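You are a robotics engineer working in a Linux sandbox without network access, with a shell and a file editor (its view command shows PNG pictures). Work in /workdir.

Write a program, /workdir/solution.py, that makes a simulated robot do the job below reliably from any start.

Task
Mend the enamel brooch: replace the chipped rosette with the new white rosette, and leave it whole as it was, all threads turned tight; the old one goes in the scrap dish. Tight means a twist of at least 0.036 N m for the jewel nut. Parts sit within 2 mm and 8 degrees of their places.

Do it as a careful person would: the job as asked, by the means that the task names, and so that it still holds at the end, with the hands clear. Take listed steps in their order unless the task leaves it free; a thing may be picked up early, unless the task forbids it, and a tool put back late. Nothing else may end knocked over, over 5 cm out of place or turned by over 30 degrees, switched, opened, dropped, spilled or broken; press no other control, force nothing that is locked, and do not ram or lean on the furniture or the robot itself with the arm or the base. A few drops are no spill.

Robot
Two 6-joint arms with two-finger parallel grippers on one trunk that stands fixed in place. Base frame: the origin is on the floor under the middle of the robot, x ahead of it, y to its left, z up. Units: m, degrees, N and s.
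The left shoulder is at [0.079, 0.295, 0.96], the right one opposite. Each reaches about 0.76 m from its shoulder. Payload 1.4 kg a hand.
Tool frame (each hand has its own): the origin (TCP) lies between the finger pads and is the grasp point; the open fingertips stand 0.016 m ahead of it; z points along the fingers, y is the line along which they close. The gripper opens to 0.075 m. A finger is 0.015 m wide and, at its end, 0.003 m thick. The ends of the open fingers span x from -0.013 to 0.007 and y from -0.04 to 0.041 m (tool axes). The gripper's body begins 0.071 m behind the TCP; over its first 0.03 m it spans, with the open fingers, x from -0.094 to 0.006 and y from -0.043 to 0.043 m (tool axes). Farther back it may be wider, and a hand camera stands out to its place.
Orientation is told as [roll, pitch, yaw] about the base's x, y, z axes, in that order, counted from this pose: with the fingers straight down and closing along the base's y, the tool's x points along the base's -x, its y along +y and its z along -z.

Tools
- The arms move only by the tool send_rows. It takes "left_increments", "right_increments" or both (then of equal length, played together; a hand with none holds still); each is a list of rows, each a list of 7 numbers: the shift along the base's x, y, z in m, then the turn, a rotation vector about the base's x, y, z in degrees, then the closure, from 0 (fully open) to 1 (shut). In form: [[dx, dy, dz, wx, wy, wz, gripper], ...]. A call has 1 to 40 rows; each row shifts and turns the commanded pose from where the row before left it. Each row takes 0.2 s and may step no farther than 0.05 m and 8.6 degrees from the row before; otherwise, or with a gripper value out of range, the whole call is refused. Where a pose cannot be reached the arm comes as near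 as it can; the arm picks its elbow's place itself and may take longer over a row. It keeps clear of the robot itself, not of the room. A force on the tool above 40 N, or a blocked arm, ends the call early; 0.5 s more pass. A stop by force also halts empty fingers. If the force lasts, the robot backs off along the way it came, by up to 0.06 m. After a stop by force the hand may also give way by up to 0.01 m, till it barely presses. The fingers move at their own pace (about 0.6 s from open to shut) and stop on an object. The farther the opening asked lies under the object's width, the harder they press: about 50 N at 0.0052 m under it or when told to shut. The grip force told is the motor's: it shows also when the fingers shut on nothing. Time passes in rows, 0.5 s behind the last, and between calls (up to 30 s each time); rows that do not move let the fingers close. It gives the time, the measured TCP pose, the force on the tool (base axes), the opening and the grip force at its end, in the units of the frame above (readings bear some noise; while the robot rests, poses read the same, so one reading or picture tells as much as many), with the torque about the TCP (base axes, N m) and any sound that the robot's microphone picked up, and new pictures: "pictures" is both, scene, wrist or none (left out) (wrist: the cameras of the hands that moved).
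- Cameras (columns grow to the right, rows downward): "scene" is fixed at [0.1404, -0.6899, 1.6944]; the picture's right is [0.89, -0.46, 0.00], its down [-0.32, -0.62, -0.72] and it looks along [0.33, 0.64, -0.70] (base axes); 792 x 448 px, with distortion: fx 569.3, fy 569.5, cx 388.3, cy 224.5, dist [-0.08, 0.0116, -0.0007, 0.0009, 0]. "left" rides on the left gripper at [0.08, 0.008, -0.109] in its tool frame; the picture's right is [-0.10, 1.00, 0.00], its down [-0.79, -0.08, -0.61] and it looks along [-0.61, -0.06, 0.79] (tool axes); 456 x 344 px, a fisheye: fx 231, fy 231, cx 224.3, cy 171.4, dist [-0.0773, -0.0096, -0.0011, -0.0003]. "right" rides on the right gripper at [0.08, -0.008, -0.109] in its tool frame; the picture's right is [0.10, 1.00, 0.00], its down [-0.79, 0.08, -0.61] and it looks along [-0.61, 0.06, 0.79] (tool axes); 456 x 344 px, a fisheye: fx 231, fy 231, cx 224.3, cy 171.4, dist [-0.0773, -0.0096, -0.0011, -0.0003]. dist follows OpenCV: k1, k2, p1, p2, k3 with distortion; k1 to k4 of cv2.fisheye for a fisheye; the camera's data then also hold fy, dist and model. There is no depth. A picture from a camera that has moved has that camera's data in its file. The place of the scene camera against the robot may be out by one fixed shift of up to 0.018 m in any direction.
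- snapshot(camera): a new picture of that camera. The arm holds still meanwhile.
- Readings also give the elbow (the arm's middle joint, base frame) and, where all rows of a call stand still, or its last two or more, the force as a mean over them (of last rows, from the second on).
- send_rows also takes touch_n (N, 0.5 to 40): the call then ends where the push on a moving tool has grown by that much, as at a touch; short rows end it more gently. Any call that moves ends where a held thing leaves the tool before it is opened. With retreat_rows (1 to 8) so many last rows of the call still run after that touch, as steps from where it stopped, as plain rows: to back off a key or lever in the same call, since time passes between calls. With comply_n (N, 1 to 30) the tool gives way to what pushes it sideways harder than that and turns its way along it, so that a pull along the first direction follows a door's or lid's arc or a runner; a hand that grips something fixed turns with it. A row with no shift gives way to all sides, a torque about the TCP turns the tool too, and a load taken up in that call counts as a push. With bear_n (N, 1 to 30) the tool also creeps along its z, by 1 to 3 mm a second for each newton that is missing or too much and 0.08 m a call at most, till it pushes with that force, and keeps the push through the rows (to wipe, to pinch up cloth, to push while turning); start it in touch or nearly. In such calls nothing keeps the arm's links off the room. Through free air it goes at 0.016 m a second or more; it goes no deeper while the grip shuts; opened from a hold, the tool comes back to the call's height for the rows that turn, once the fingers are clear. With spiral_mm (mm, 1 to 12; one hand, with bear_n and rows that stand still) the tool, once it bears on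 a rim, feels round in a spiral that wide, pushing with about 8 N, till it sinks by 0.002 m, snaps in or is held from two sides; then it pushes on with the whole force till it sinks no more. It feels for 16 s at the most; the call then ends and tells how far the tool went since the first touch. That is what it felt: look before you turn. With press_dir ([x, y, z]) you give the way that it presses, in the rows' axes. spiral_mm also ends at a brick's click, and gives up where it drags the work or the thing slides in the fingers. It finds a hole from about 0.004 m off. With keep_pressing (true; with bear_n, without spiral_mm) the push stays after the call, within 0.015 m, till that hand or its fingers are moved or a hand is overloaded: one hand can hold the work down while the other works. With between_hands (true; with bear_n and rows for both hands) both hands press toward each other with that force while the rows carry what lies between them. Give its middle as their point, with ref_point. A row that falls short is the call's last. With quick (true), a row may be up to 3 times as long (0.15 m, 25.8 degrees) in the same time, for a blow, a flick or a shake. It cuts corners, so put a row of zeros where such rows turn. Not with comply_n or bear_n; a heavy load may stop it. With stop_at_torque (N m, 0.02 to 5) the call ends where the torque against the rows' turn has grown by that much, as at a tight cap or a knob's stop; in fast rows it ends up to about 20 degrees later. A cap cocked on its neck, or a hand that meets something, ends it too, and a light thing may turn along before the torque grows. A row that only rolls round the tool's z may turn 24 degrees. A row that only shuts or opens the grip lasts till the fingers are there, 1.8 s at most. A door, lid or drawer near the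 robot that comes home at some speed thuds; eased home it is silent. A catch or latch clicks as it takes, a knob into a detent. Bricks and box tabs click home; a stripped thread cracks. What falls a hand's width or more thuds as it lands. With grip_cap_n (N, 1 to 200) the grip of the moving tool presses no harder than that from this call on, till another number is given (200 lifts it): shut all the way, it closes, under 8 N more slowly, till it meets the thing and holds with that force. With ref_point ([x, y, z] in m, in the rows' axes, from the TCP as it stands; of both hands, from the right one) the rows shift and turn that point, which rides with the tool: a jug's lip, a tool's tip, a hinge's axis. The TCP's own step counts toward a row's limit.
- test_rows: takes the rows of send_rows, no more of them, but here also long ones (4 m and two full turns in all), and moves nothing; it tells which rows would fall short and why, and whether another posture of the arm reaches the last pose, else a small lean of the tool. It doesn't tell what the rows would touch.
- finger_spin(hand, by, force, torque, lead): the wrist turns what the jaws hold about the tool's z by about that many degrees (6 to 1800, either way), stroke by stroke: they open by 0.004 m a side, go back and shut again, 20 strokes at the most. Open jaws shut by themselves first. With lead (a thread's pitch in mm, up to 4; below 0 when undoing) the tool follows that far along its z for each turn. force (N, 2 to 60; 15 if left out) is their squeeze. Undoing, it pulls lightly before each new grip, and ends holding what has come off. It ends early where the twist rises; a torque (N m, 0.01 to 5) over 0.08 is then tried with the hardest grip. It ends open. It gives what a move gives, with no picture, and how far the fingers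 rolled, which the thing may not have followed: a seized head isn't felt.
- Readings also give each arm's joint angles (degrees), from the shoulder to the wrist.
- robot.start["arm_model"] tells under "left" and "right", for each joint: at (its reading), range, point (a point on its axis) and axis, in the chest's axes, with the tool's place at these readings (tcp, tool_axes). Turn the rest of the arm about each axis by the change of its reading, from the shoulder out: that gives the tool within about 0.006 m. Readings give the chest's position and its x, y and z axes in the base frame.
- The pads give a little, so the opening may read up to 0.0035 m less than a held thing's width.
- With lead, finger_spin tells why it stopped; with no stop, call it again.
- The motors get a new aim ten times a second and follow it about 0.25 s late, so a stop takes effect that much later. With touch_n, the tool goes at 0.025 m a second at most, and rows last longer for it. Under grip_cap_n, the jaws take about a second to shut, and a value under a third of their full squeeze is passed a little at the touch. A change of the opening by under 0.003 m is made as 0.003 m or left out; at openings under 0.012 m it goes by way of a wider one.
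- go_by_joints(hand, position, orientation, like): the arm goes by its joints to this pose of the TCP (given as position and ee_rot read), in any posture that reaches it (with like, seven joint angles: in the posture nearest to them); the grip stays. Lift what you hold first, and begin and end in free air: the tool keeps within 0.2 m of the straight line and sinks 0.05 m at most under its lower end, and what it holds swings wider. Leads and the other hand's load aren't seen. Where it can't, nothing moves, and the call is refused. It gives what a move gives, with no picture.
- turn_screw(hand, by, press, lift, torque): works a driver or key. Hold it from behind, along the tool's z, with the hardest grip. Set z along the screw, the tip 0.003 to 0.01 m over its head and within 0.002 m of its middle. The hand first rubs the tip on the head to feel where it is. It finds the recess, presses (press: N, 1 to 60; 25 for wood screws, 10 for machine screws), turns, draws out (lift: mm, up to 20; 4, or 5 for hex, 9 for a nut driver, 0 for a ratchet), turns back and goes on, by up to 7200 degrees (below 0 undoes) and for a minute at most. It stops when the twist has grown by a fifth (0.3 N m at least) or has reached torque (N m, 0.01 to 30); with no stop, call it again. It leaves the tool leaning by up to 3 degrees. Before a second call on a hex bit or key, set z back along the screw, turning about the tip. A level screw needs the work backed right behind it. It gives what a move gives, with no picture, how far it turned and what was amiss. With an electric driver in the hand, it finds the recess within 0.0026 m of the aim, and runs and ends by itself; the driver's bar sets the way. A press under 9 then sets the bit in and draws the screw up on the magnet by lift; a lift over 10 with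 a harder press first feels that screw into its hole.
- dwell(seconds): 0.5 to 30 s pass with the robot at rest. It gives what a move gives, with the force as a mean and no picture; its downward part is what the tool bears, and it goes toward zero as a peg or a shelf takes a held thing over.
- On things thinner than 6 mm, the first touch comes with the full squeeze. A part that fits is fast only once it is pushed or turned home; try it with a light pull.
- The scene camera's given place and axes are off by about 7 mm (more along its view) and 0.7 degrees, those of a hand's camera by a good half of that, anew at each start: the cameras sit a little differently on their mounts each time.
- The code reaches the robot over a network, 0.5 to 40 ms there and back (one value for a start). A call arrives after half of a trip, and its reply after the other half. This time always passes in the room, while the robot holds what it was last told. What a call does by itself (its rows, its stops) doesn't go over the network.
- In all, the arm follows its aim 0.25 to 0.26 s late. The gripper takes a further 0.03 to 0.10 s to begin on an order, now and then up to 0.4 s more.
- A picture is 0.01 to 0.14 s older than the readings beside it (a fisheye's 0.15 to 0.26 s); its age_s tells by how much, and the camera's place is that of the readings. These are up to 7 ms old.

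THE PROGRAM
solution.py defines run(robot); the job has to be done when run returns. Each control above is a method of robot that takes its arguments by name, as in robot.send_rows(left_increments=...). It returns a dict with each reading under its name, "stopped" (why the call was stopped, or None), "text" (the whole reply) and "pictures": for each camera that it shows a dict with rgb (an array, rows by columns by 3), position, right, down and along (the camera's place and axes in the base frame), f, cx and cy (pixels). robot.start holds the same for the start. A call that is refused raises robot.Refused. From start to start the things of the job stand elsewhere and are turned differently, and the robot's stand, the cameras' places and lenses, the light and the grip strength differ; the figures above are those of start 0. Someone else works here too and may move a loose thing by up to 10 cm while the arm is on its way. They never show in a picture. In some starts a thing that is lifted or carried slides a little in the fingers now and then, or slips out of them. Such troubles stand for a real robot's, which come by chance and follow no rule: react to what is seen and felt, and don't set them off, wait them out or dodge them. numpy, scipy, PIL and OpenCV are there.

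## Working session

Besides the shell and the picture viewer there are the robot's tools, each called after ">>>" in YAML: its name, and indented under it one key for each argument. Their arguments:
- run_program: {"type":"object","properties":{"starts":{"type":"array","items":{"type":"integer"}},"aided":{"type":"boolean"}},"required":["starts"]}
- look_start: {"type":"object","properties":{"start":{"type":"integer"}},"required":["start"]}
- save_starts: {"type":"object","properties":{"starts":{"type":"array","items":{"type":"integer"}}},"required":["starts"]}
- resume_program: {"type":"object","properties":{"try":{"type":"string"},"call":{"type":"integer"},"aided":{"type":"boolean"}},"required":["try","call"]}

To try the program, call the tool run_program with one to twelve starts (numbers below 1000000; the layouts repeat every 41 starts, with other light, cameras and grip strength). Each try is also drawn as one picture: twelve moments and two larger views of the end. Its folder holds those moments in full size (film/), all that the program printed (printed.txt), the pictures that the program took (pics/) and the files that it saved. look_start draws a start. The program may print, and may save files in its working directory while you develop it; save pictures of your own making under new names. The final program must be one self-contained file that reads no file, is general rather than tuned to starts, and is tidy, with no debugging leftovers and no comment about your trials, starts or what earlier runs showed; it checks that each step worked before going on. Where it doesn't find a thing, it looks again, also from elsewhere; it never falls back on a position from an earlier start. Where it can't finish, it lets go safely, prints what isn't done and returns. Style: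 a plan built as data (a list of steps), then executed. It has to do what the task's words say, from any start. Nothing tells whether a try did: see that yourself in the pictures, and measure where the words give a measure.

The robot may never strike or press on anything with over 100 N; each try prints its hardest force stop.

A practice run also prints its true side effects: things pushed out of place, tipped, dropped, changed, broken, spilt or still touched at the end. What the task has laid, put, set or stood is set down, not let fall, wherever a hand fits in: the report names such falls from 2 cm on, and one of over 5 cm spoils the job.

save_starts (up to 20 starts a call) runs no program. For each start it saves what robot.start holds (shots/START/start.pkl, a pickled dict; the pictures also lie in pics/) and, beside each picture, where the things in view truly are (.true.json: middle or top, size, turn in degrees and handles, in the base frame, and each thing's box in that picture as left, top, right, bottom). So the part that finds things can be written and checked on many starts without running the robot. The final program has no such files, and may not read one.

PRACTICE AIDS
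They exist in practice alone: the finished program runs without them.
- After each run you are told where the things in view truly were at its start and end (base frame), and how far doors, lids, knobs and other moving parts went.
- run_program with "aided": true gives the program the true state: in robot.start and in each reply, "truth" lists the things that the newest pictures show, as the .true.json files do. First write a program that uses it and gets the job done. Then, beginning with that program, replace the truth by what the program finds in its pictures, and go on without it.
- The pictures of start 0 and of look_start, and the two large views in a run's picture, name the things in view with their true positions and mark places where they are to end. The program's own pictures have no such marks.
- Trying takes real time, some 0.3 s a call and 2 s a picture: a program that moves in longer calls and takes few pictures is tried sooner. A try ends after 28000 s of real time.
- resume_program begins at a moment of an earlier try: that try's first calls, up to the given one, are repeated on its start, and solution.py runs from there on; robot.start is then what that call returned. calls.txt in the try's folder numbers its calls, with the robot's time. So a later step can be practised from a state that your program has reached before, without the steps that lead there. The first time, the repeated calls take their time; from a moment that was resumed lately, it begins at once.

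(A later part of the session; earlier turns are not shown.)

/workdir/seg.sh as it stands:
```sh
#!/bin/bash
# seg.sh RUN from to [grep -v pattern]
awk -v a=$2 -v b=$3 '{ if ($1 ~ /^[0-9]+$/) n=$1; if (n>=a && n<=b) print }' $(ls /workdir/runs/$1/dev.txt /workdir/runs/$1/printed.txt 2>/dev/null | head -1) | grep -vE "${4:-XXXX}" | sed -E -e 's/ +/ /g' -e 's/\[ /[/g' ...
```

>>> run_program:
  starts: [164,188,215,218,195,202,203,205,176,181,229,256]
  aided: true

```text
start 164: the program ran to its end; ended at 1417 s after 1077 calls; force stops 0; side effects: none; picture: runs/040_start164/film.png
truly, at the start (base frame, m): new white rosette middle [0.468, 0.175, 0.77], turned -80.0 degrees; pink rosette middle [0.508, 0.08, 0.794], turned -90.0 degrees; yellow rosette middle [0.508, 0.08, 0.8], turned -90.0 degrees; jewel nut middle [0.508, 0.08, 0.809], turned -90.0 degrees; chipped rosette middle [0.508, 0.08, 0.789], turned -90.0 degrees; scrap dish top [0.528, -0.08, 0.763], turned 180.0 degrees; brooch back middle [0.497, 0.08, 0.791], turned -90.0 degrees; brooch board middle [0.508, 0.08, 0.766], turned -90.0 degrees; scrap dish middle [0.528, -0.08, 0.768], turned -90.0 degrees; orange earring card middle [0.68, 0.3, 0.753], turned -85.0 degrees
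truly, at the end (base frame, m): new white rosette middle [0.508, 0.08, 0.789], turned -90.0 degrees; pink rosette middle [0.508, 0.08, 0.794], turned -92.0 degrees; yellow rosette middle [0.509, 0.08, 0.8], turned -89.0 degrees; jewel nut middle [0.508, 0.08, 0.809], turned 85.0 degrees; chipped rosette middle [0.528, -0.077, 0.766], turned -83.0 degrees; scrap dish top [0.528, -0.08, 0.763], turned 180.0 degrees; brooch back middle [0.497, 0.08, 0.791], turned -89.0 degrees; brooch board middle [0.508, 0.08, 0.766], turned -90.0 degrees; scrap dish middle [0.528, -0.08, 0.768], turned -90.0 degrees; brooch leaflet middle [0.752, 0.03, 0.883], turned -90.0 degrees; orange earring card middle [0.68, 0.3, 0.753], turned -85.0 degrees; scarf middle [0.564, -0.494, 0.773], its own corners [[0.535, -0.521, 0.755], [0.485, -0.58, 0.797], [0.497, -0.408, 0.75], [0.599, -0.391, 0.75]], 23% lying open; purple earring card middle [0.765, 0.295, 0.753], turned -94.0 degrees
truly, parts that move: earring drawer slides from 0 (shut) to 392 (open) mm: 0 at the start, 0 to 0 on the way, 0 at the end; postal scale tare button slides from 0 (shut) to 2 (open) mm: -0 at the start, -0 to -0 on the way, -0 at the end
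The brooch is mended.
real 1892 cpu 30 calls 1078

start 188: the program ran to its end; ended at 815 s after 649 calls; force stops 0; side effects: none; picture: runs/040_start188/film.png
truly, at the start (base frame, m): new white rosette middle [0.518, 0.225, 0.77], turned -80.0 degrees; pink rosette middle [0.558, 0.13, 0.794], turned -90.0 degrees; yellow rosette middle [0.558, 0.13, 0.8], turned -90.0 degrees; jewel nut middle [0.558, 0.13, 0.809], turned -90.0 degrees; chipped rosette middle [0.558, 0.13, 0.789], turned -90.0 degrees; scrap dish top [0.578, -0.03, 0.763], turned -180.0 degrees; brooch back middle [0.547, 0.13, 0.791], turned -90.0 degrees; brooch board middle [0.558, 0.13, 0.766], turned -90.0 degrees; scrap dish middle [0.578, -0.03, 0.768], turned -90.0 degrees
truly, at the end (base frame, m): new white rosette middle [0.558, 0.13, 0.789], turned -84.0 degrees; pink rosette middle [0.59, 0.078, 0.762], turned -90.0 degrees; yellow rosette middle [0.483, 0.161, 0.762], turned -91.0 degrees; jewel nut middle [0.483, 0.097, 0.765], turned 2.0 degrees; chipped rosette middle [0.577, -0.022, 0.766], turned -92.0 degrees; scrap dish top [0.578, -0.03, 0.763], turned -180.0 degrees; brooch back middle [0.547, 0.13, 0.791], turned -91.0 degrees; brooch board middle [0.558, 0.13, 0.766], turned -90.0 degrees; scrap dish middle [0.578, -0.03, 0.768], turned -90.0 degrees; brooch leaflet middle [0.8, 0.083, 0.883], turned -91.0 degrees; orange earring card middle [0.73, 0.35, 0.753], turned -85.0 degrees; purple earring card middle [0.815, 0.345, 0.753], turned -94.0 degrees; scarf middle [0.615, -0.443, 0.773], its own corners [[0.585, -0.47, 0.755], [0.535, -0.53, 0.797], [0.547, -0.358, 0.75], [0.649, -0.34, 0.75]], 23% lying open
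Setback: the pink rosette is not where it was
Stopped, as the pink rosette is out of the arm's reach. Not done: put the pink rosette on the post; put the yellow rosette on the post; start the jewel nut on its thread; turn the jewel nut tight; check the brooch and take the hand clear.
real 966 cpu 17 calls 650

start 215: the program ran to its end; ended at 1508 s after 1169 calls; force stops 0; side effects: none; picture: runs/040_start215/film.png
truly, at the start (base frame, m): new white rosette middle [0.468, 0.125, 0.77], turned -80.0 degrees; pink rosette middle [0.508, 0.03, 0.794], turned -90.0 degrees; yellow rosette middle [0.508, 0.03, 0.8], turned -90.0 degrees; jewel nut middle [0.508, 0.03, 0.809], turned -90.0 degrees; chipped rosette middle [0.508, 0.03, 0.789], turned -90.0 degrees; scrap dish top [0.528, -0.13, 0.763], turned 180.0 degrees; scrap dish middle [0.528, -0.13, 0.768], turned -90.0 degrees; brooch back middle [0.497, 0.03, 0.791], turned -90.0 degrees; brooch board middle [0.508, 0.03, 0.766], turned -90.0 degrees
truly, at the end (base frame, m): new white rosette middle [0.509, 0.029, 0.789], turned -91.0 degrees; pink rosette middle [0.509, 0.029, 0.794], turned -92.0 degrees; yellow rosette middle [0.508, 0.029, 0.8], turned -93.0 degrees; jewel nut middle [0.508, 0.03, 0.809], turned -11.0 degrees; chipped rosette middle [0.531, -0.124, 0.766], turned -117.0 degrees; scrap dish top [0.528, -0.13, 0.763], turned 180.0 degrees; brooch back middle [0.497, 0.03, 0.791], turned -91.0 degrees; brooch board middle [0.508, 0.03, 0.766], turned -90.0 degrees; scrap dish middle [0.528, -0.13, 0.768], turned -90.0 degrees; brooch leaflet middle [0.736, -0.024, 0.883], turned -91.0 degrees; orange earring card middle [0.68, 0.25, 0.753], turned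 -85.0 degrees; purple earring card middle [0.765, 0.245, 0.753], turned -94.0 degrees; scarf middle [0.564, -0.544, 0.773], its own corners [[0.535, -0.571, 0.755], [0.485, -0.63, 0.797], [0.497, -0.458, 0.75], [0.599, -0.441, 0.75]], 23% lying open
truly, parts that move: earring drawer slides from 0 (shut) to 392 (open) mm: 0 at the start, 0 to 0 on the way, 0 at the end
Setback: stopped in row 2 (left hand): the held thing left the tool; the commanded pose is now the measured one
Setback: the jewel nut has slid in the fingers
The brooch is mended.
real 1902 cpu 33 calls 1170

start 218: the program ran to its end; ended at 2389 s after 2016 calls; force stops 0; side effects: none; picture: runs/040_start218/film.png
truly, at the start (base frame, m): new white rosette middle [0.468, 0.025, 0.77], turned -80.0 degrees; pink rosette middle [0.508, -0.07, 0.794], turned -90.0 degrees; yellow rosette middle [0.508, -0.07, 0.8], turned -90.0 degrees; jewel nut middle [0.508, -0.07, 0.809], turned -90.0 degrees; chipped rosette middle [0.508, -0.07, 0.789], turned -90.0 degrees; scrap dish top [0.528, -0.23, 0.763], turned 180.0 degrees; scrap dish middle [0.528, -0.23, 0.768], turned -90.0 degrees; brooch back middle [0.497, -0.07, 0.791], turned -90.0 degrees; brooch board middle [0.508, -0.07, 0.766], turned -90.0 degrees
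truly, at the end (base frame, m): new white rosette middle [0.508, -0.069, 0.789], turned -90.0 degrees; pink rosette middle [0.508, -0.069, 0.794], turned -94.0 degrees; yellow rosette middle [0.508, -0.069, 0.8], turned -90.0 degrees; jewel nut middle [0.508, -0.07, 0.809], turned 0.0 degrees; chipped rosette middle [0.53, -0.228, 0.766], turned -112.0 degrees; scrap dish top [0.528, -0.23, 0.763], turned 180.0 degrees; brooch back middle [0.497, -0.07, 0.791], turned -90.0 degrees; brooch board middle [0.508, -0.07, 0.766], turned -90.0 degrees; scrap dish middle [0.528, -0.23, 0.768], turned -90.0 degrees; brooch leaflet middle [0.752, -0.12, 0.883], turned -90.0 degrees; orange earring card middle [0.68, 0.15, 0.753], turned -85.0 degrees; purple earring card middle [0.765, 0.145, 0.753], turned -94.0 degrees
Setback: a move fell short
The brooch is mended.
real 3184 cpu 45 calls 2017

start 195: the program ran to its end; ended at 1164 s after 810 calls; force stops 0; side effects: none; picture: runs/040_start195/film.png
truly, at the start (base frame, m): new white rosette middle [0.468, 0.025, 0.77], turned -80.0 degrees; pink rosette middle [0.508, -0.07, 0.794], turned -90.0 degrees; yellow rosette middle [0.508, -0.07, 0.8], turned -90.0 degrees; jewel nut middle [0.508, -0.07, 0.809], turned -90.0 degrees; chipped rosette middle [0.508, -0.07, 0.789], turned -90.0 degrees; scrap dish top [0.528, -0.23, 0.763], turned 180.0 degrees; scrap dish middle [0.528, -0.23, 0.768], turned -90.0 degrees; brooch back middle [0.497, -0.07, 0.791], turned -90.0 degrees; brooch board middle [0.508, -0.07, 0.766], turned -90.0 degrees
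truly, at the end (base frame, m): new white rosette middle [0.509, -0.071, 0.789], turned -89.0 degrees; pink rosette middle [0.509, -0.071, 0.794], turned -89.0 degrees; yellow rosette middle [0.509, -0.071, 0.8], turned -90.0 degrees; jewel nut middle [0.508, -0.071, 0.809], turned -5.0 degrees; chipped rosette middle [0.521, -0.225, 0.766], turned -111.0 degrees; scrap dish top [0.528, -0.23, 0.763], turned 180.0 degrees; brooch back middle [0.497, -0.071, 0.791], turned -90.0 degrees; brooch board middle [0.508, -0.07, 0.766], turned -90.0 degrees; scrap dish middle [0.528, -0.23, 0.768], turned -90.0 degrees; brooch leaflet middle [0.752, -0.12, 0.883], turned -90.0 degrees; orange earring card middle [0.68, 0.15, 0.753], turned -85.0 degrees; purple earring card middle [0.765, 0.145, 0.753], turned -94.0 degrees
The brooch is mended.
real 1510 cpu 22 calls 811

start 202: the program ran to its end; ended at 1366 s after 1052 calls; force stops 0; side effects: none; picture: runs/040_start202/film.png
truly, at the start (base frame, m): new white rosette middle [0.468, 0.025, 0.77], turned -80.0 degrees; pink rosette middle [0.508, -0.07, 0.794], turned -90.0 degrees; yellow rosette middle [0.508, -0.07, 0.8], turned -90.0 degrees; jewel nut middle [0.508, -0.07, 0.809], turned -90.0 degrees; chipped rosette middle [0.508, -0.07, 0.789], turned -90.0 degrees; scrap dish top [0.528, -0.23, 0.763], turned 180.0 degrees; brooch back middle [0.497, -0.07, 0.791], turned -90.0 degrees; scrap dish middle [0.528, -0.23, 0.768], turned -90.0 degrees; brooch board middle [0.508, -0.07, 0.766], turned -90.0 degrees
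truly, at the end (base frame, m): new white rosette middle [0.508, -0.071, 0.789], turned -93.0 degrees; pink rosette middle [0.508, -0.071, 0.794], turned -88.0 degrees; yellow rosette middle [0.508, -0.071, 0.8], turned -94.0 degrees; jewel nut middle [0.508, -0.071, 0.809], turned -19.0 degrees; chipped rosette middle [0.531, -0.229, 0.766], turned -111.0 degrees; scrap dish top [0.528, -0.23, 0.763], turned 180.0 degrees; brooch back middle [0.497, -0.07, 0.791], turned -91.0 degrees; brooch board middle [0.508, -0.07, 0.766], turned -90.0 degrees; scrap dish middle [0.528, -0.23, 0.768], turned -90.0 degrees; brooch leaflet middle [0.752, -0.12, 0.883], turned -90.0 degrees; orange earring card middle [0.68, 0.15, 0.753], turned -85.0 degrees; purple earring card middle [0.765, 0.145, 0.753], turned -94.0 degrees
truly, parts that move: postal scale tare button slides from 0 (shut) to 2 (open) mm: -0 at the start, -0 to -0 on the way, -0 at the end
The brooch is mended.
real 1822 cpu 27 calls 1053

start 203: the program ran to its end; ended at 1389 s after 1057 calls; force stops 0; side effects: none; picture: runs/040_start203/film.png
truly, at the start (base frame, m): new white rosette middle [0.468, 0.025, 0.77], turned -80.0 degrees; pink rosette middle [0.508, -0.07, 0.794], turned -90.0 degrees; yellow rosette middle [0.508, -0.07, 0.8], turned -90.0 degrees; chipped rosette middle [0.508, -0.07, 0.789], turned -90.0 degrees; scrap dish top [0.528, -0.23, 0.763], turned 180.0 degrees; brooch back middle [0.497, -0.07, 0.791], turned -90.0 degrees; brooch board middle [0.508, -0.07, 0.766], turned -90.0 degrees; scrap dish middle [0.528, -0.23, 0.768], turned -90.0 degrees
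truly, at the end (base frame, m): new white rosette middle [0.508, -0.071, 0.789], turned -87.0 degrees; pink rosette middle [0.508, -0.07, 0.794], turned -88.0 degrees; yellow rosette middle [0.508, -0.07, 0.8], turned -88.0 degrees; jewel nut middle [0.508, -0.071, 0.809], turned 0.0 degrees; chipped rosette middle [0.534, -0.226, 0.766], turned -111.0 degrees; scrap dish top [0.528, -0.23, 0.763], turned 180.0 degrees; brooch back middle [0.497, -0.071, 0.791], turned -89.0 degrees; brooch board middle [0.508, -0.07, 0.766], turned -90.0 degrees; scrap dish middle [0.528, -0.23, 0.768], turned -90.0 degrees; brooch leaflet middle [0.752, -0.12, 0.883], turned -90.0 degrees; orange earring card middle [0.68, 0.15, 0.753], turned -85.0 degrees; purple earring card middle [0.765, 0.145, 0.753], turned -94.0 degrees
The brooch is mended.
real 1775 cpu 26 calls 1058

start 205: the program ran to its end; ended at 1283 s after 954 calls; force stops 0; side effects: none; picture: runs/040_start205/film.png
truly, at the start (base frame, m): new white rosette middle [0.468, 0.175, 0.77], turned -80.0 degrees; pink rosette middle [0.508, 0.08, 0.794], turned -90.0 degrees; yellow rosette middle [0.508, 0.08, 0.8], turned -90.0 degrees; jewel nut middle [0.508, 0.08, 0.809], turned -90.0 degrees; chipped rosette middle [0.508, 0.08, 0.789], turned -90.0 degrees; scrap dish top [0.528, -0.08, 0.763], turned 180.0 degrees; brooch back middle [0.497, 0.08, 0.791], turned -90.0 degrees; brooch board middle [0.508, 0.08, 0.766], turned -90.0 degrees; scrap dish middle [0.528, -0.08, 0.768], turned -90.0 degrees
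truly, at the end (base frame, m): new white rosette middle [0.508, 0.08, 0.789], turned -90.0 degrees; pink rosette middle [0.508, 0.08, 0.794], turned -91.0 degrees; yellow rosette middle [0.508, 0.08, 0.8], turned -93.0 degrees; jewel nut middle [0.508, 0.08, 0.809], turned 0.0 degrees; chipped rosette middle [0.529, -0.076, 0.766], turned -83.0 degrees; scrap dish top [0.528, -0.08, 0.763], turned 180.0 degrees; brooch back middle [0.497, 0.08, 0.791], turned -91.0 degrees; brooch board middle [0.508, 0.08, 0.766], turned -90.0 degrees; scrap dish middle [0.528, -0.08, 0.768], turned -90.0 degrees; brooch leaflet middle [0.752, 0.03, 0.883], turned -90.0 degrees; orange earring card middle [0.68, 0.3, 0.753], turned -85.0 degrees; scarf middle [0.564, -0.494, 0.773], its own corners [[0.535, -0.521, 0.755], [0.485, -0.58, 0.797], [0.497, -0.408, 0.75], [0.599, -0.391, 0.75]], 23% lying open; purple earring card middle [0.765, 0.295, 0.753], turned -94.0 degrees
truly, parts that move: earring drawer slides from 0 (shut) to 392 (open) mm: 0 at the start, 0 to 0 on the way, 0 at the end
Setback: the pink rosette is not where it was
The brooch is mended.
real 1668 cpu 26 calls 955

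start 176: the program ran to its end; ended at 1479 s after 1107 calls; force stops 0; side effects: none; picture: runs/040_start176/film.png
truly, at the start (base frame, m): new white rosette middle [0.418, 0.075, 0.77], turned -80.0 degrees; pink rosette middle [0.458, -0.02, 0.794], turned -90.0 degrees; yellow rosette middle [0.458, -0.02, 0.8], turned -90.0 degrees; jewel nut middle [0.458, -0.02, 0.809], turned -90.0 degrees; chipped rosette middle [0.458, -0.02, 0.789], turned -90.0 degrees; scrap dish top [0.478, -0.18, 0.763], turned 180.0 degrees; brooch back middle [0.447, -0.02, 0.791], turned -90.0 degrees; scrap dish middle [0.478, -0.18, 0.768], turned -90.0 degrees; brooch board middle [0.458, -0.02, 0.766], turned -90.0 degrees; orange earring card middle [0.63, 0.2, 0.753], turned -85.0 degrees; brooch leaflet middle [0.702, -0.07, 0.883], turned -90.0 degrees
truly, at the end (base frame, m): new white rosette middle [0.458, -0.02, 0.789], turned -91.0 degrees; pink rosette middle [0.458, -0.02, 0.794], turned -93.0 degrees; yellow rosette middle [0.458, -0.021, 0.8], turned -91.0 degrees; jewel nut middle [0.458, -0.02, 0.809], turned 36.0 degrees; chipped rosette middle [0.481, -0.178, 0.766], turned -14.0 degrees; scrap dish top [0.478, -0.18, 0.763], turned 180.0 degrees; brooch back middle [0.447, -0.02, 0.791], turned -91.0 degrees; brooch board middle [0.458, -0.02, 0.766], turned -90.0 degrees; scrap dish middle [0.478, -0.18, 0.768], turned -90.0 degrees; brooch leaflet middle [0.702, -0.07, 0.883], turned -90.0 degrees; orange earring card middle [0.63, 0.2, 0.753], turned -85.0 degrees; purple earring card middle [0.715, 0.195, 0.753], turned -94.0 degrees
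The brooch is mended.
real 1937 cpu 28 calls 1108

start 181: the program ran to its end; ended at 1267 s after 930 calls; force stops 0; side effects: none; picture: runs/040_start181/film.png
truly, at the start (base frame, m): new white rosette middle [0.418, 0.125, 0.77], turned -80.0 degrees; pink rosette middle [0.458, 0.03, 0.794], turned -90.0 degrees; yellow rosette middle [0.458, 0.03, 0.8], turned -90.0 degrees; jewel nut middle [0.458, 0.03, 0.809], turned -90.0 degrees; chipped rosette middle [0.458, 0.03, 0.789], turned -90.0 degrees; scrap dish top [0.478, -0.13, 0.763], turned -180.0 degrees; brooch back middle [0.447, 0.03, 0.791], turned -90.0 degrees; brooch board middle [0.458, 0.03, 0.766], turned -90.0 degrees; scrap dish middle [0.478, -0.13, 0.768], turned -90.0 degrees; orange earring card middle [0.63, 0.25, 0.753], turned -85.0 degrees; brooch leaflet middle [0.69, -0.022, 0.883], turned -91.0 degrees
truly, at the end (base frame, m): new white rosette middle [0.458, 0.031, 0.789], turned -91.0 degrees; pink rosette middle [0.458, 0.031, 0.794], turned -90.0 degrees; yellow rosette middle [0.458, 0.031, 0.8], turned -88.0 degrees; jewel nut middle [0.458, 0.03, 0.809], turned -64.0 degrees; chipped rosette middle [0.479, -0.128, 0.766], turned -89.0 degrees; scrap dish top [0.478, -0.13, 0.763], turned -180.0 degrees; brooch back middle [0.447, 0.03, 0.791], turned -89.0 degrees; brooch board middle [0.458, 0.03, 0.766], turned -90.0 degrees; scrap dish middle [0.478, -0.13, 0.768], turned -90.0 degrees; brooch leaflet middle [0.69, -0.022, 0.883], turned -91.0 degrees; orange earring card middle [0.63, 0.25, 0.753], turned -85.0 degrees; scarf middle [0.515, -0.543, 0.773], its own corners [[0.485, -0.57, 0.755], [0.435, -0.63, 0.797], [0.447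, -0.458, 0.75], [0.549, -0.44, 0.75]], 23% lying open; purple earring card middle [0.715, 0.245, 0.753], turned -94.0 degrees
Setback: stopped in row 9 (left hand): the held thing left the tool; the commanded pose is now the measured one
The brooch is mended.
real 1690 cpu 24 calls 931

start 229: the program ran to its end; ended at 1156 s after 982 calls; force stops 0; side effects: none; picture: runs/040_start229/film.png
truly, at the start (base frame, m): new white rosette middle [0.518, 0.225, 0.77], turned -80.0 degrees; pink rosette middle [0.558, 0.13, 0.794], turned -90.0 degrees; yellow rosette middle [0.558, 0.13, 0.8], turned -90.0 degrees; jewel nut middle [0.558, 0.13, 0.809], turned -90.0 degrees; chipped rosette middle [0.558, 0.13, 0.789], turned -90.0 degrees; scrap dish top [0.578, -0.03, 0.763], turned 180.0 degrees; brooch back middle [0.547, 0.13, 0.791], turned -90.0 degrees; brooch board middle [0.558, 0.13, 0.766], turned -90.0 degrees; scrap dish middle [0.578, -0.03, 0.768], turned -90.0 degrees
truly, at the end (base frame, m): new white rosette middle [0.558, 0.129, 0.789], turned -85.0 degrees; pink rosette middle [0.558, 0.129, 0.794], turned -86.0 degrees; yellow rosette middle [0.559, 0.129, 0.8], turned -85.0 degrees; jewel nut middle [0.485, 0.099, 0.765], turned -86.0 degrees; chipped rosette middle [0.577, -0.024, 0.766], turned -92.0 degrees; scrap dish top [0.578, -0.03, 0.763], turned 180.0 degrees; brooch back middle [0.547, 0.129, 0.791], turned -90.0 degrees; brooch board middle [0.558, 0.13, 0.766], turned -90.0 degrees; scrap dish middle [0.578, -0.03, 0.768], turned -90.0 degrees; brooch leaflet middle [0.8, 0.082, 0.883], turned -91.0 degrees; orange earring card middle [0.73, 0.35, 0.753], turned -85.0 degrees; purple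 earring card middle [0.815, 0.345, 0.753], turned -94.0 degrees; scarf middle [0.614, -0.444, 0.773], its own corners [[0.585, -0.471, 0.755], [0.535, -0.53, 0.797], [0.547, -0.358, 0.75], [0.649, -0.341, 0.75]], 23% lying open; music box board middle [0.71, 0.098, 0.47], turned -90.0 degrees; padded mailer middle [0.78, -0.22, 0.757], turned -88.0 degrees
Setback: the jewel nut has slid in the fingers
Setback: the jewel nut has slid in the fingers
Setback: the jewel nut has slid in the fingers
Setback: the jewel nut has slid in the fingers
Setback: the jewel nut has slid in the fingers
Setback: the jewel nut has slid in the fingers
Stopped, as the jewel nut has slid in the fingers. Not done: start the jewel nut on its thread; turn the jewel nut tight; check the brooch and take the hand clear.
real 1468 cpu 27 calls 983

start 256: the program ran to its end; ended at 647 s after 456 calls; force stops 0; side effects: none; picture: runs/040_start256/film.png
truly, at the start (base frame, m): new white rosette middle [0.468, 0.125, 0.77], turned -80.0 degrees; pink rosette middle [0.508, 0.03, 0.794], turned -90.0 degrees; yellow rosette middle [0.508, 0.03, 0.8], turned -90.0 degrees; jewel nut middle [0.508, 0.03, 0.809], turned -90.0 degrees; chipped rosette middle [0.508, 0.03, 0.789], turned -90.0 degrees; scrap dish top [0.528, -0.13, 0.763], turned 180.0 degrees; scrap dish middle [0.528, -0.13, 0.768], turned -90.0 degrees; brooch back middle [0.497, 0.03, 0.791], turned -90.0 degrees; brooch board middle [0.508, 0.03, 0.766], turned -90.0 degrees
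truly, at the end (base frame, m): new white rosette middle [0.468, 0.125, 0.77], turned -80.0 degrees; pink rosette middle [0.522, 0.103, 0.762], turned -86.0 degrees; yellow rosette middle [0.434, 0.06, 0.762], turned -83.0 degrees; jewel nut middle [0.432, -0.001, 0.765], turned -15.0 degrees; chipped rosette middle [0.515, -0.111, 0.766], turned -158.0 degrees; scrap dish top [0.528, -0.13, 0.763], turned 180.0 degrees; brooch back middle [0.497, 0.03, 0.791], turned -90.0 degrees; brooch board middle [0.508, 0.03, 0.766], turned -90.0 degrees; scrap dish middle [0.528, -0.13, 0.768], turned -90.0 degrees; brooch leaflet middle [0.736, -0.024, 0.883], turned -91.0 degrees; orange earring card middle [0.68, 0.25, 0.753], turned -85.0 degrees; purple earring card middle [0.765, 0.245, 0.753], turned -94.0 degrees; scarf middle [0.564, -0.544, 0.773], its own corners [[0.535, -0.571, 0.755], [0.485, -0.63, 0.797], [0.497, -0.458, 0.75], [0.599, -0.441, 0.75]], 23% lying open
truly, parts that move: label printer power button slides from 0 (shut) to 2 (open) mm: -0 at the start, -0 to -0 on the way, -0 at the end
Setback: stopped in row 11 (left hand): the held thing left the tool; the commanded pose is now the measured one
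Stopped, as the chipped rosette is not to be seen. Not done: put the chipped rosette in the scrap dish; put the new rosette on the post; put the pink rosette on the post; put the yellow rosette on the post; start the jewel nut on its thread; turn the jewel nut tight; check the brooch and take the hand clear.
real 803 cpu 19 calls 457
```

```bash
cd /workdir; for s in 229 188 256 218 215; do echo "#### $s"; grep -E "=====|Setback|strokes|pull|take|Stopped|mended|laid|awry|real|Error|pushed|regrip|corners" runs/040_start$s/dev.txt | grep -v "^      " | sed -e 's/ \+/ /g' -e 's/===== /=/' | cut -c1-60 | tr '\n' ';'; echo; done
```

```text
#### 229
0 =choose_arm ;1 =survey ;17 =lay_aside jewel nut ;17 strokes 26 -63.99 26.01 ;242 pull 3.62 0.41 3.29 0.94 ;247 pull 4.52 0.29 3.52 0.91 ;260 =lay_aside yellow rosette ;262 take yellow rosette -20.2 18 ;310 =lay_aside pink rosette ;312 take pink rosette -19.29 18 ;371 =scrap chipped rosette ;373 take chipped rosette -12.65 18 ;452 =thread_on new rosette ;452 take new rosette -12.41 18 ;481 pushed [ 0.84 -0.42 45.32] ;494 laid True [-0.55 0.18 0. ] -4.79 ;494 =thread_on pink rosette ;494 take pink rosette -18.87 18 ;534 pushed [-0.05 -0.74 46.2 ] ;549 laid True [ 0.01 -0.37 5.6 ] -4.67 ;549 =thread_on yellow rosette ;549 take yellow rosette -19.28 18 ;580 pushed [ 0.79 -0.84 46.94] ;591 laid True [-0.72 0.13 11.2 ] -6.14 ;591 =screw_on jewel nut ;591 take jewel nut -15.0 26 ;Setback: the jewel nut has slid in the fingers;629 pull 3.18 0.62 2.27 0.92 ;633 pull 6.94 0.41 4.87 0.86 ;652 take jewel nut -15.0 26 ;Setback: the jewel nut has slid in the fingers;687 pull 3.74 0.56 3.28 0.86 ;690 pull 6.55 0.56 5.33 0.95 ;710 take jewel nut -15.0 26 ;Setback: the jewel nut has slid in the fingers;749 pull 3.52 0.55 2.7 0.92 ;754 pull 6.06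 0.52 4.3 0.92 ;769 take jewel nut -15.0 26 ;Setback: the jewel nut has slid in the fingers;824 pull 2.73 0.55 2.74 0.89 ;829 pull 6.83 0.55 5.37 0.92 ;848 take jewel nut -15.0 26 ;Setback: the jewel nut has slid in the fingers;890 pull 2.44 0.38 2.43 0.89 ;894 pull 7.07 0.51 5.72 0.92 ;913 take jewel nut -15.0 26 ;Setback: the jewel nut has slid in the fingers;957 pull 4.14 0.53 3.22 0.84 ;961 pull 6.01 0.68 4.82 0.92 ;Stopped, as the jewel nut has slid in the fingers. Not done:;real 1468 cpu 27 calls 983;
#### 188
0 =choose_arm ;1 =survey ;17 =lay_aside jewel nut ;17 strokes 26 -64.2 25.8 ;232 regrip 12.8 2.53 ;259 pull 2.69 0.01 2.44 0.94 ;263 pull 5.44 0.27 4.38 0.97 ;278 =lay_aside yellow rosette ;280 take yellow rosette -30.47 18 ;337 =lay_aside pink rosette ;339 take pink rosette -26.3 18 ;413 =scrap chipped rosette ;415 take chipped rosette -19.35 18 ;504 =thread_on new rosette ;504 take new rosette -12.49 18 ;570 pushed [-0.57 0.51 47.37] ;604 pushed [ 0.78 -0.25 44.95] ;632 laid True [-0.37 0.12 0. ] -6.72 ;632 =thread_on pink rosette ;632 take pink rosette -25.81 18 ;Setback: the pink rosette is not where it was;Stopped, as the pink rosette is out of the arm's reach. Not ;real 966 cpu 17 calls 650;
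#### 256
0 =choose_arm ;1 =survey ;17 =lay_aside jewel nut ;17 strokes 26 -90.86 29.14 ;188 pull 2.19 2.22 2.37 1.0 ;190 pull 5.11 4.7 2.42 0.94 ;201 pull 1.9 2.17 2.3 1.0 ;206 pull 5.6 5.19 2.53 0.93 ;216 pull 3.18 3.05 2.38 1.0 ;221 pull 5.4 4.9 2.63 0.93 ;238 pull 4.16 0.31 3.02 0.95 ;242 pull 4.94 0.21 3.36 0.92 ;256 =lay_aside yellow rosette ;258 take yellow rosette -26.46 18 ;310 =lay_aside pink rosette ;312 take pink rosette -26.07 18 ;368 =scrap chipped rosette ;370 take chipped rosette -17.35 18 ;Setback: stopped in row 11 (left hand): the held thing left ;Stopped, as the chipped rosette is not to be seen. Not done:;real 803 cpu 19 calls 457;
#### 218
0 =choose_arm ;1 =survey ;19 =lay_aside jewel nut ;19 strokes 26 -33.27 86.73 ;192 pull 3.77 1.74 0.38 0.92 ;202 pull 1.6 0.37 0.35 0.82 ;208 pull 4.09 1.94 0.52 0.94 ;219 pull 2.48 1.41 0.78 1.0 ;224 pull 4.74 3.02 0.68 0.97 ;242 pull 3.65 0.09 3.31 0.89 ;245 pull 5.8 0.11 4.14 0.89 ;262 =lay_aside yellow rosette ;264 take yellow rosette 27.74 18 ;305 =lay_aside pink rosette ;307 take pink rosette 31.93 18 ;363 =scrap chipped rosette ;365 take chipped rosette 23.92 14 ;437 =thread_on new rosette ;437 take new rosette 33.19 18 ;474 pushed [ 0.4 1.32 45.04] ;492 laid True [ 0.37 -0.65 0. ] -2.48 ;492 =thread_on pink rosette ;494 take pink rosette -88.25 0 ;568 pushed [ 2.7 -0.56 53.5 ] ;610 pushed [ 0.96 1.05 48.28] ;657 pushed [ 2.22 1.19 49.75] ;703 pushed [-0.73 0.05 51.8 ] ;751 pushed [ 1.84 1.49 49.73] ;Setback: a move fell short;810 take pink rosette -83.92 0 ;852 pushed [ 0.22 -0.24 45.77] ;869 laid True [-0.18 -0.59 5.6 ] -4.46 ;869 =thread_on yellow rosette ;869 take yellow rosette 28.42 18 ;923 pushed [ 0.71 0.44 45.66] ;933 laid True [-0.39 -0.99 11.2 ] -3.94 ;933 =screw_on jewel nut ;933 take jewel nut 15.0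 26 ;953 corners 13.3 ;988 pushed [ 1.27 0.93 48. ] ;995 pull 2.35 1.39 0.37 1.0 ;1001 =tighten jewel nut ;1182 awry [-1.85 -1.06 4.56] ;1199 awry loose [-2.33 -1.71 2.84] ;1199 take yellow rosette 28.42 18 ;1234 awry turned [-0.36 20.01 -3.59] ;1269 awry [-0.26 20.35 -0.94] ;1295 awry loose [-0.22 20.32 -1.87] ;1295 take pink rosette 10.91 18 ;1368 awry turned [ -0.91 -2.08 -26.05] ;1368 take yellow rosette 55.93 18 ;1446 awry turned [ 2.15 18.09 -2.56] ;1475 awry [ 2.86 19.96 -0.17] ;1491 awry loose [ 2.14 18.37 -1.98] ;1491 take new rosette 21.27 14 ;1523 awry turned [-2.1 14.02 -4.56] ;1523 take pink rosette 16.34 18 ;1571 awry turned [-15.07 -0.88 -22.12] ;1571 take yellow rosette 52.4 18 ;1640 awry turned [-13.6 2.13 -1.53] ;1676 awry [-12.83 3.33 0.51] ;1696 awry loose [-13.91 1.3 -2.08] ;1696 take new rosette 37.44 14 ;1742 awry turned [-3.06 12.85 8.57] ;1742 take pink rosette 16.65 18 ;1797 awry turned [-4.05 -2.61 -5.97] ;1797 take yellow rosette 36.32 18 ;1836 awry turned [-2.55 9.74 -1.7 ] ;1869 awry [-2.7 10.54 -0.44] ;1895 awry loose [-2.1 9.86 -1.73] ;1895 take pink rosette 21.43 18 ;1940 awry turned [ -2.72 -2.32 -15.08] ;1940 take yellow rosette 45.79 18 ;1988 awry turned [-0.59 3.55 -3.46] ;2012 =inspect ;The brooch is mended.;real 3184 cpu 45 calls 2017;
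#### 215
0 =choose_arm ;1 =survey ;19 =lay_aside jewel nut ;19 strokes 26 -91.03 28.97 ;237 pull 3.21 2.56 0.17 0.97 ;256 pull 2.78 0.41 1.46 0.94 ;261 pull 4.7 0.15 3.78 0.95 ;279 =lay_aside yellow rosette ;281 take yellow rosette -30.64 18 ;328 =lay_aside pink rosette ;330 take pink rosette -30.75 18 ;392 =scrap chipped rosette ;396 take chipped rosette -23.66 18 ;Setback: stopped in row 2 (left hand): the held thing left t;432 take chipped rosette -25.95 18 ;505 =thread_on new rosette ;505 take new rosette -12.5 18 ;547 pushed [-0. 0.48 44.28] ;561 laid True [-0.17 0.88 0. ] -4.99 ;561 =thread_on pink rosette ;561 take pink rosette -30.1 18 ;609 pushed [-0.14 -0.71 45.35] ;623 laid True [-0.22 0.27 5.6 ] -5.01 ;623 =thread_on yellow rosette ;623 take yellow rosette -29.97 18 ;663 pushed [-2.15 -0.08 43.84] ;691 pushed [ 0.31 -1.04 45.7 ] ;701 laid True [-0.11 0.92 11.2 ] -5.66 ;701 =screw_on jewel nut ;701 take jewel nut -15.0 26 ;720 corners 13.0 ;Setback: the jewel nut has slid in the fingers;756 pull 5.53 4.0 0.51 1.0 ;764 =tighten jewel nut ;997 awry [5.13 5.77 6.75] ;1017 awry loose [4.96 5.11 5.79] ;1017 take new rosette -24.83 18 ;1041 awry turned [-0.08 0.53 0.18] ;1041 take pink rosette -29.7 18 ;1075 awry turned [0.07 0.07 1.03] ;1075 take yellow rosette -29.86 18 ;1119 awry turned [-0.23 0.14 1.29] ;1166 awry [0.64 0.78 3.18] ;1166 =inspect ;The brooch is mended.;real 1902 cpu 33 calls 1170;
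```

```bash
cd /workdir; ./seg.sh 040_start229 591 636 "TEXT|fit back" 170; grep -E "look|fit jewel" runs/040_start229/dev.txt | awk '$1>=660 && $1<=686' | sed -E 's/ +/ /g' | cut -c1-120
```

```text
591 look True 0.97 tip [0.72 -0.95 72.09] tilt 16.2 yaw -25.2 open 38.4 jump [0.22 0.07 -0.87] 
591 fit yellow rosette [-0.2 -0.69 38.19] yaw 34.8 tilt 0.2 share 0.944 
591 laid True [-0.72 0.13 11.2 ] -6.14 
 jewel [-75 -31 6] y4 t0 | yellow [1 -1 41] y-85 t0 | pink [0 -1 35] y-86 t0 | chipped [19 -154 7] y-92 t0 | new [0 -1 30] y-85 t0 | back [-11 -1 32] y-90 t0
591 ===== screw_on jewel nut 
 jewel [-75 -31 6] y4 t0 | yellow [1 -1 41] y-85 t0 | pink [0 -1 35] y-86 t0 | chipped [19 -154 7] y-92 t0 | new [0 -1 30] y-85 t0 | back [-11 -1 32] y-90 t0
591 fit jewel nut [-75.14 -30.89 0. ] yaw 89.9 tilt 0.0 share 1.000 
591 take jewel nut -15.0 26 
594 look True 0.98 tip [-75.1 -30.67 72.76] tilt 25.8 yaw -15.2 open 35.3 jump [0.28 -0.45 -0.16] 
596 look True 0.97 tip [-75.83 -30.37 27.34] tilt 25.6 yaw -15.2 open 35.3 jump [0.72 0.03 0.39] 
596 fit jewel nut [-75.56 -30.61 -0. ] yaw 89.9 tilt 0.0 share 0.821 
596 miss [0.27 -0.24 -2.43 -0.08 -0.36 0.17] 
601 look True 0.93 tip [-74.94 -29.88 7.25] tilt 25.2 yaw -14.8 open 35.3 jump [-0.56 0.51 0.05] 
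601 fit jewel nut [-75.26 -30.91 -0. ] yaw 89.9 tilt 0.1 share 1.000 
601 miss [-0.32 -1.03 -2.84 -0.53 -0.74 -0.23] 
604 look True 0.92 tip [-75.29 -31.26 4.43] tilt 25.2 yaw -15.0 open 35.3 jump [-0.01 -0.37 0.36] 
604 fit jewel nut [-75.05 -30.68 -0.01] yaw 89.9 tilt 0.1 share 1.000 
604 miss [0.25 0.58 -0.02 -0.54 -0.73 -0.08] 
606 look True 0.92 tip [-75.31 -31.19 4.36] tilt 25.2 yaw -15.0 open 12.5 jump [0.16 -0.02 0.1 ] 
606 fit jewel nut [-76.25 -30.91 -0.02] yaw 89.9 tilt 0.0 share 0.812 
609 look True 1.00 tip [-1.21 -0.92 73.99] tilt 25.0 yaw 25.4 open 12.5 jump [-0.39 0.83 0.44] 
609 fit jewel nut [-2.48 -1.27 69.64] yaw 130.3 tilt 0.1 share 1.000 in hand [3.01 0.21 3.4 ] 
609 miss [2.5 1.8 -17.13 -0.01 -0.09 0.49] 
620 look True 1.00 tip [1.37 0.39 58.24] tilt 25.3 yaw 26.6 open 12.5 jump [0.35 -0.53 -0.12] 
620 fit jewel nut [-0.19 -0.49 53.84] yaw 131.6 tilt 0.6 share 0.375 in hand [3.51 -0.16 3.21] 
620 miss [-0.11 0.52 -1.38 -0.64 -0.05 -0.75] 
623 look True 1.00 tip [1.13 1.06 56.84] tilt 25.4 yaw 26.6 open 12.5 jump [-0.01 0.36 0.45] 
623 fit jewel nut [-0.44 0.29 52.44] yaw 131.7 tilt 0.9 share 0.375 in hand [3.46 -0.07 3.22] 
623 miss [0.13 -0.26 0.03 -0.88 -0.13 -0.82] 
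623 over post [0 0] 
 jewel [1 0 59] y52 t1 | yellow [1 -1 41] y-85 t0 | pink [0 -1 35] y-86 t0 | chipped [19 -154 7] y-92 t0 | new [0 -1 30] y-85 t0 | back [-11 -1 32] y-90 t0
Setback: the jewel nut has slid in the fingers
623 RECOVER 
 jewel [1 0 59] y52 t1 | yellow [1 -1 41] y-85 t0 | pink [0 -1 35] y-86 t0 | chipped [19 -154 7] y-92 t0 | new [0 -1 30] y-85 t0 | back [-11 -1 32] y-90 t0
625 look True 1.00 tip [1.12 1.12 56.8 ] tilt 25.4 yaw 26.5 open 12.5 jump [0. 0.07 0.05] 
625 fit jewel nut [-0.42 0.04 52.39] yaw 131.6 tilt 0.9 share 0.467 in hand [3.56 -0.36 3.18] 
629 look True 1.00 tip [0.66 0.88 54.97] tilt 24.7 yaw 26.8 open 12.5 jump [0.52 -0.34 -0.06] 
629 fit jewel nut [-1.15 0.13 50.58] yaw 131.8 tilt 0.6 share 0.750 in hand [3.61 0.1 3.18] 
629 pull 3.18 0.62 2.27 0.92 
 jewel [0 0 57] y52 t1 | yellow [1 -1 41] y-85 t0 | pink [0 -1 35] y-86 t0 | chipped [19 -154 7] y-92 t0 | new [0 -1 30] y-85 t0 | back [-11 -1 32] y-90 t0
633 look True 1.00 tip [0.06 1.53 58.73] tilt 24.8 yaw 26.4 open 12.5 jump [-0.13 0.18 -0.74] 
633 fit jewel nut [-1.45 0.47 54.35] yaw 131.4 tilt 0.6 share 0.429 in hand [3.49 -0.33 3.21] 
633 pull 6.94 0.41 4.87 0.86 
 jewel [0 0 61] y51 t1 | yellow [1 -1 41] y-85 t0 | pink [0 -1 35] y-86 t0 | chipped [19 -154 7] y-92 t0 | new [0 -1 30] y-85 t0 | back [-11 -1 32] y-90 t0
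663 look True 0.93 tip [-74.47 -30.02 5.25] tilt 25.1 yaw -14.9 open 36.4 jump [0.12 0.28 0.5 ] 
663 fit jewel nut [-74.3 -30.74 0.01] yaw 131.5 tilt 0.0 share 1.000 
665 look True 0.92 tip [-74.41 -30.64 4.29] tilt 25.1 yaw -14.9 open 36.4 jump [-0.18 -0.03 -0.26] 
665 fit jewel nut [-73.95 -30.8 0. ] yaw 131.5 tilt 0.0 share 1.000 
667 look True 0.93 tip [-74.53 -30.58 4.32] tilt 25.1 yaw -14.9 open 12.5 jump [0.2 0.17 0.08] 
667 fit jewel nut [-74.37 -30.81 -0.01] yaw 131.5 tilt 0.0 share 1.000 
670 look True 1.00 tip [-2.53 -1.81 74.37] tilt 25.4 yaw 25.8 open 12.5 jump [-0.31 -0.71 -0.03] 
670 fit jewel nut [-2.66 -1.78 70.02] yaw 172.1 tilt 0.1 share 1.000 in hand [1.96 0.08 3.88] 
679 look True 1.00 tip [-0.05 0.86 57.36] tilt 25.2 yaw 26.5 open 12.5 jump [-0.3 0.59 0.09] 
679 fit jewel nut [ 0.17 0.8 53.04] yaw 173.0 tilt 0.5 share 0.375 in hand [ 1.69 -0.2 3.98] 
681 look True 1.00 tip [-0.17 -0.04 57.3 ] tilt 25.0 yaw 26.7 open 12.5 jump [ 0.31 -0.3 -0.07] 
681 fit jewel nut [ 0.08 -0.43 52.97] yaw 173.1 tilt 0.3 share 0.400 in hand [ 1.78 -0.49 3.94] 
683 look True 1.00 tip [ 0.07 0.69 57.47] tilt 25.2 yaw 26.5 open 12.5 jump [0.05 0.14 0.04] 
683 fit jewel nut [ 0.33 0.52 53.15] yaw 173.0 tilt 0.4 share 0.312 in hand [ 1.69 -0.31 3.98] 
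685 look True 1.00 tip [ 0.02 0.59 57.59] tilt 25.2 yaw 26.5 open 12.5 jump [-0.27 -0.01 -0. ] 
685 fit jewel nut [ 0.26 0.38 53.26] yaw 172.9 tilt 0.4 share 0.375 in hand [ 1.73 -0.34 3.96] 
```

```bash
cd /workdir; ./seg.sh 040_start256 395 460 "TEXT|fit back|miss" 170; cat ov.py | head -30
```

```text
399 look True 0.99 tip [0.4 0.26 39.97] tilt 17.9 yaw -17.0 open 53.5 jump [0.07 0.9 -0.48] 
399 fit chipped rosette [1.32 -0.54 35.91] yaw 6.0 tilt 1.2 share 0.698 in hand [0.19 -0.5 4.21] 
399 slide [1.32 -0.54 35.91] 
 jewel [-76 -31 6] y-15 t0 | yellow [-74 30 3] y-83 t0 | pink [14 73 3] y-86 t0 | chipped [1 0 39] y-84 t1 | new [-40 95 11] y-80 t0 | back [-11 0 32] y-90 t0
406 look True 0.93 tip [-0.12 1.33 48.39] tilt 17.7 yaw -16.9 open 53.5 jump [0.08 0.58 0.64] 
406 fit chipped rosette [0.39 0.21 44.38] yaw 5.9 tilt 0.4 share 0.566 in hand [0.45 -0.87 4.08] 
406 slide [0.77 0.49 44.33] 
 jewel [-76 -31 6] y-15 t0 | yellow [-74 30 3] y-83 t0 | pink [14 73 3] y-86 t0 | chipped [0 1 47] y-84 t0 | new [-40 95 11] y-80 t0 | back [-11 0 32] y-90 t0
414 look True 0.90 tip [-0.39 2.12 54.78] tilt 18.0 yaw -16.8 open 53.5 jump [0.27 1.17 0.57] 
414 fit chipped rosette [0.61 1.19 50.74] yaw 6.1 tilt 1.0 share 0.547 in hand [0.08 -0.53 4.22] 
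414 slide [0.52 1.25 50.73] 
 jewel [-76 -31 6] y-15 t0 | yellow [-74 30 3] y-83 t0 | pink [14 73 3] y-86 t0 | chipped [0 1 54] y-84 t1 | new [-40 95 11] y-80 t0 | back [-11 0 32] y-90 t0
419 look True 0.95 tip [-0.8 1.66 58.04] tilt 18.1 yaw -16.8 open 53.5 jump [-0.26 -0.21 -0.92] 
419 fit chipped rosette [-0.15 0.86 53.98] yaw 6.4 tilt 0.6 share 0.642 in hand [0.45 -0.48 4.13] 
419 slide [-0.02 0.81 53.99] 
 jewel [-76 -31 6] y-15 t0 | yellow [-74 30 3] y-83 t0 | pink [14 73 3] y-86 t0 | chipped [0 1 57] y-84 t1 | new [-40 95 11] y-80 t0 | back [-11 0 32] y-90 t0
421 STOPPED stopped in row 11 (left hand): the held thing left the tool; the commanded pose is now the measured one
Setback: stopped in row 11 (left hand): the held thing left the tool; the commanded pose is now the measured one
422 RECOVER 
 jewel [-76 -31 6] y-15 t0 | yellow [-74 30 3] y-83 t0 | pink [14 73 3] y-86 t0 | chipped [7 -141 7] y-158 t0 | new [-40 95 11] y-80 t0 | back [-11 0 32] y-90 t0
428 look True 0.99 tip [-30.56 -0.63 113.01] tilt 10.2 yaw -17.0 open 12.0 jump [-2.05 -0.3 -2.56] 
430 look True 1.00 tip [-50.1 -0.71 160.15] tilt 10.1 yaw -16.7 open 12.0 jump [1.92 -0.58 1.45] 
432 look True 1.00 tip [-49.47 -101.48 131.5 ] tilt 30.2 yaw -21.4 open 12.0 jump [-1.83 -1.73 -1.58] 
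432 fit chipped rosette [48.03 -143.54 54.93] yaw -80.4 tilt 58.7 share 0.564 
434 look True 1.00 tip [-29.67 -140.89 110.08] tilt 29.9 yaw -22.4 open 12.0 jump [1.69 -0.31 0.49] 
436 look True 1.00 tip [-28.59 -58.27 109.86] tilt 20.1 yaw -19.4 open 12.0 jump [-1.08 1.52 -0.7 ] 
436 fit chipped rosette [9.97 -130.94 77.94] yaw -76.8 tilt 55.4 share 0.268 
438 look True 0.92 tip [-48.93 98.7 132.34] tilt 0.8 yaw -11.8 open 12.0 jump [-1.53 -0.1 -1.47] 
440 look True 1.00 tip [27.86 60.25 119.4 ] tilt 19.8 yaw -11.8 open 12.0 jump [1.18 -0.94 0.57] 
440 fit chipped rosette [94.4 -73.62 27.29] yaw 75.5 tilt 47.3 share 0.625 
442 look True 1.00 tip [-30.09 -91.88 108.12] tilt 29.9 yaw -20.6 open 12.0 jump [0.76 0.26 0.38] 
444 look True 1.00 tip [-27.83 -9.74 111.09] tilt 10.6 yaw -17.2 open 12.0 jump [-0.42 0.98 0.09] 
444 fit chipped rosette [120.03 -69.55 3.48] yaw 76.0 tilt 42.3 share 0.000 
446 look True 1.00 tip [27.22 -57.67 116.87] tilt 29.3 yaw -17.3 open 12.0 jump [0.93 -1.02 0.13] 
448 look True 1.00 tip [-118.49 1.15 129.46] tilt 0.4 yaw -19.9 open 12.0 jump [0.23 0.36 1.06] 
448 fit chipped rosette [97.81 51.96 36.31] yaw 129.6 tilt 7.2 share 0.596 
450 look True 1.00 tip [-30.3 -6.04 112.91] tilt 10.5 yaw -17.1 open 12.0 jump [-1.55 0.8 -0.76] 
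452 look True 0.93 tip [-29.73 77.19 111.26] tilt 0.4 yaw -12.5 open 12.0 jump [-2.35 -0.1 -3.65] 
452 fit chipped rosette [83.8 50.43 49.44] yaw 132.1 tilt 13.0 share 0.341 
452 RECOVER 
 jewel [-76 -31 6] y-15 t0 | yellow [-74 30 3] y-83 t0 | pink [14 73 3] y-86 t0 | chipped [7 -141 7] y-158 t0 | new [-40 95 11] y-80 t0 | back [-11 0 32] y-90 t0
Stopped, as the chipped rosette is not to be seen. Not done: put the chipped rosette in the scrap dish; put the new rosette on the post; put the pink rosette on the post;
real 803 cpu 19 calls 457
# ov.py RUN cols scale idx,.. : pictures with the board model and things drawn at the estimated camera
import sys,pickle,numpy as np,cv2
from lib import *
run,cols,scale,idx=sys.argv[1],int(sys.argv[2]),float(sys.argv[3]),[int(i) for i in sys.argv[4].split(',')]
crop=eval(sys.argv[5]) if len(sys.argv)>5 else None
L=pickle.load(open(f'runs/{run}/log.pkl','rb')); N={n:k for n,a,k in pickle.load(open(f'runs/{run}/notes.pkl','rb')) if a[0]=='look'}
shapes={'back':BACK,'chipped rosette':WHITE,'new rosette':WHITE,'pink rosette':PINK,'yellow rosette':YELLOW,'jewel nut':NUT}
ims=[]
for i in idx:
    o=L[i][2]; side=[s for s in o['pictures'] if s!='scene'][0]; P=Picture(o['pictures'][side],.05)
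    im=cv2.resize(o['pictures'][side]['rgb'][...,::-1],None,fx=scale,fy=scale,interpolation=cv2.INTER_CUBIC)
    def dots(pts,c):
        for u in P.project(cam,pts): cv2.circle(im,tuple(np.round((u+.5)*scale-.5).astype(int).tolist()),1,c,-1)
    if i in N:
        cam=N[i]['camera']; dots(board_edges(cam[:3,3])[0],(0,255,0))
        for k,T in N[i]['things'].items():
            if T is None: continue
            if k=='dish': dots(apply(T,DISH.corners()),(255,0,255))
            else: dots(apply(T,shapes[k].edges(apply(inv(T),cam[:3,3]))[0][::2]),(255,0,0))
    if crop: im=im[int(crop[1]*scale):int(crop[3]*scale),int(crop[0]*scale):int(crop[2]*scale)].copy()
    cv2.putText(im,str(i),(5,20),0,.7,(0,0,255),2); ims.append(im)
while len(ims)%cols: ims.append(0*ims[0])
cv2.imwrite('my/v.png',np.vstack([np.hstack(ims[r:r+cols]) for r in range(0,len(ims),cols)]))
```

```bash
cd /workdir; python3 ov.py 040_start229 3 4 609,620,623,679,629,633 "(170,130,280,240)"; cp my/v.png my/v229.png; python3 ov.py 040_start256 3 1.3 428,432,434,442,446,430; cp my/v.png my/v256.png
```

```text
(no output)
```

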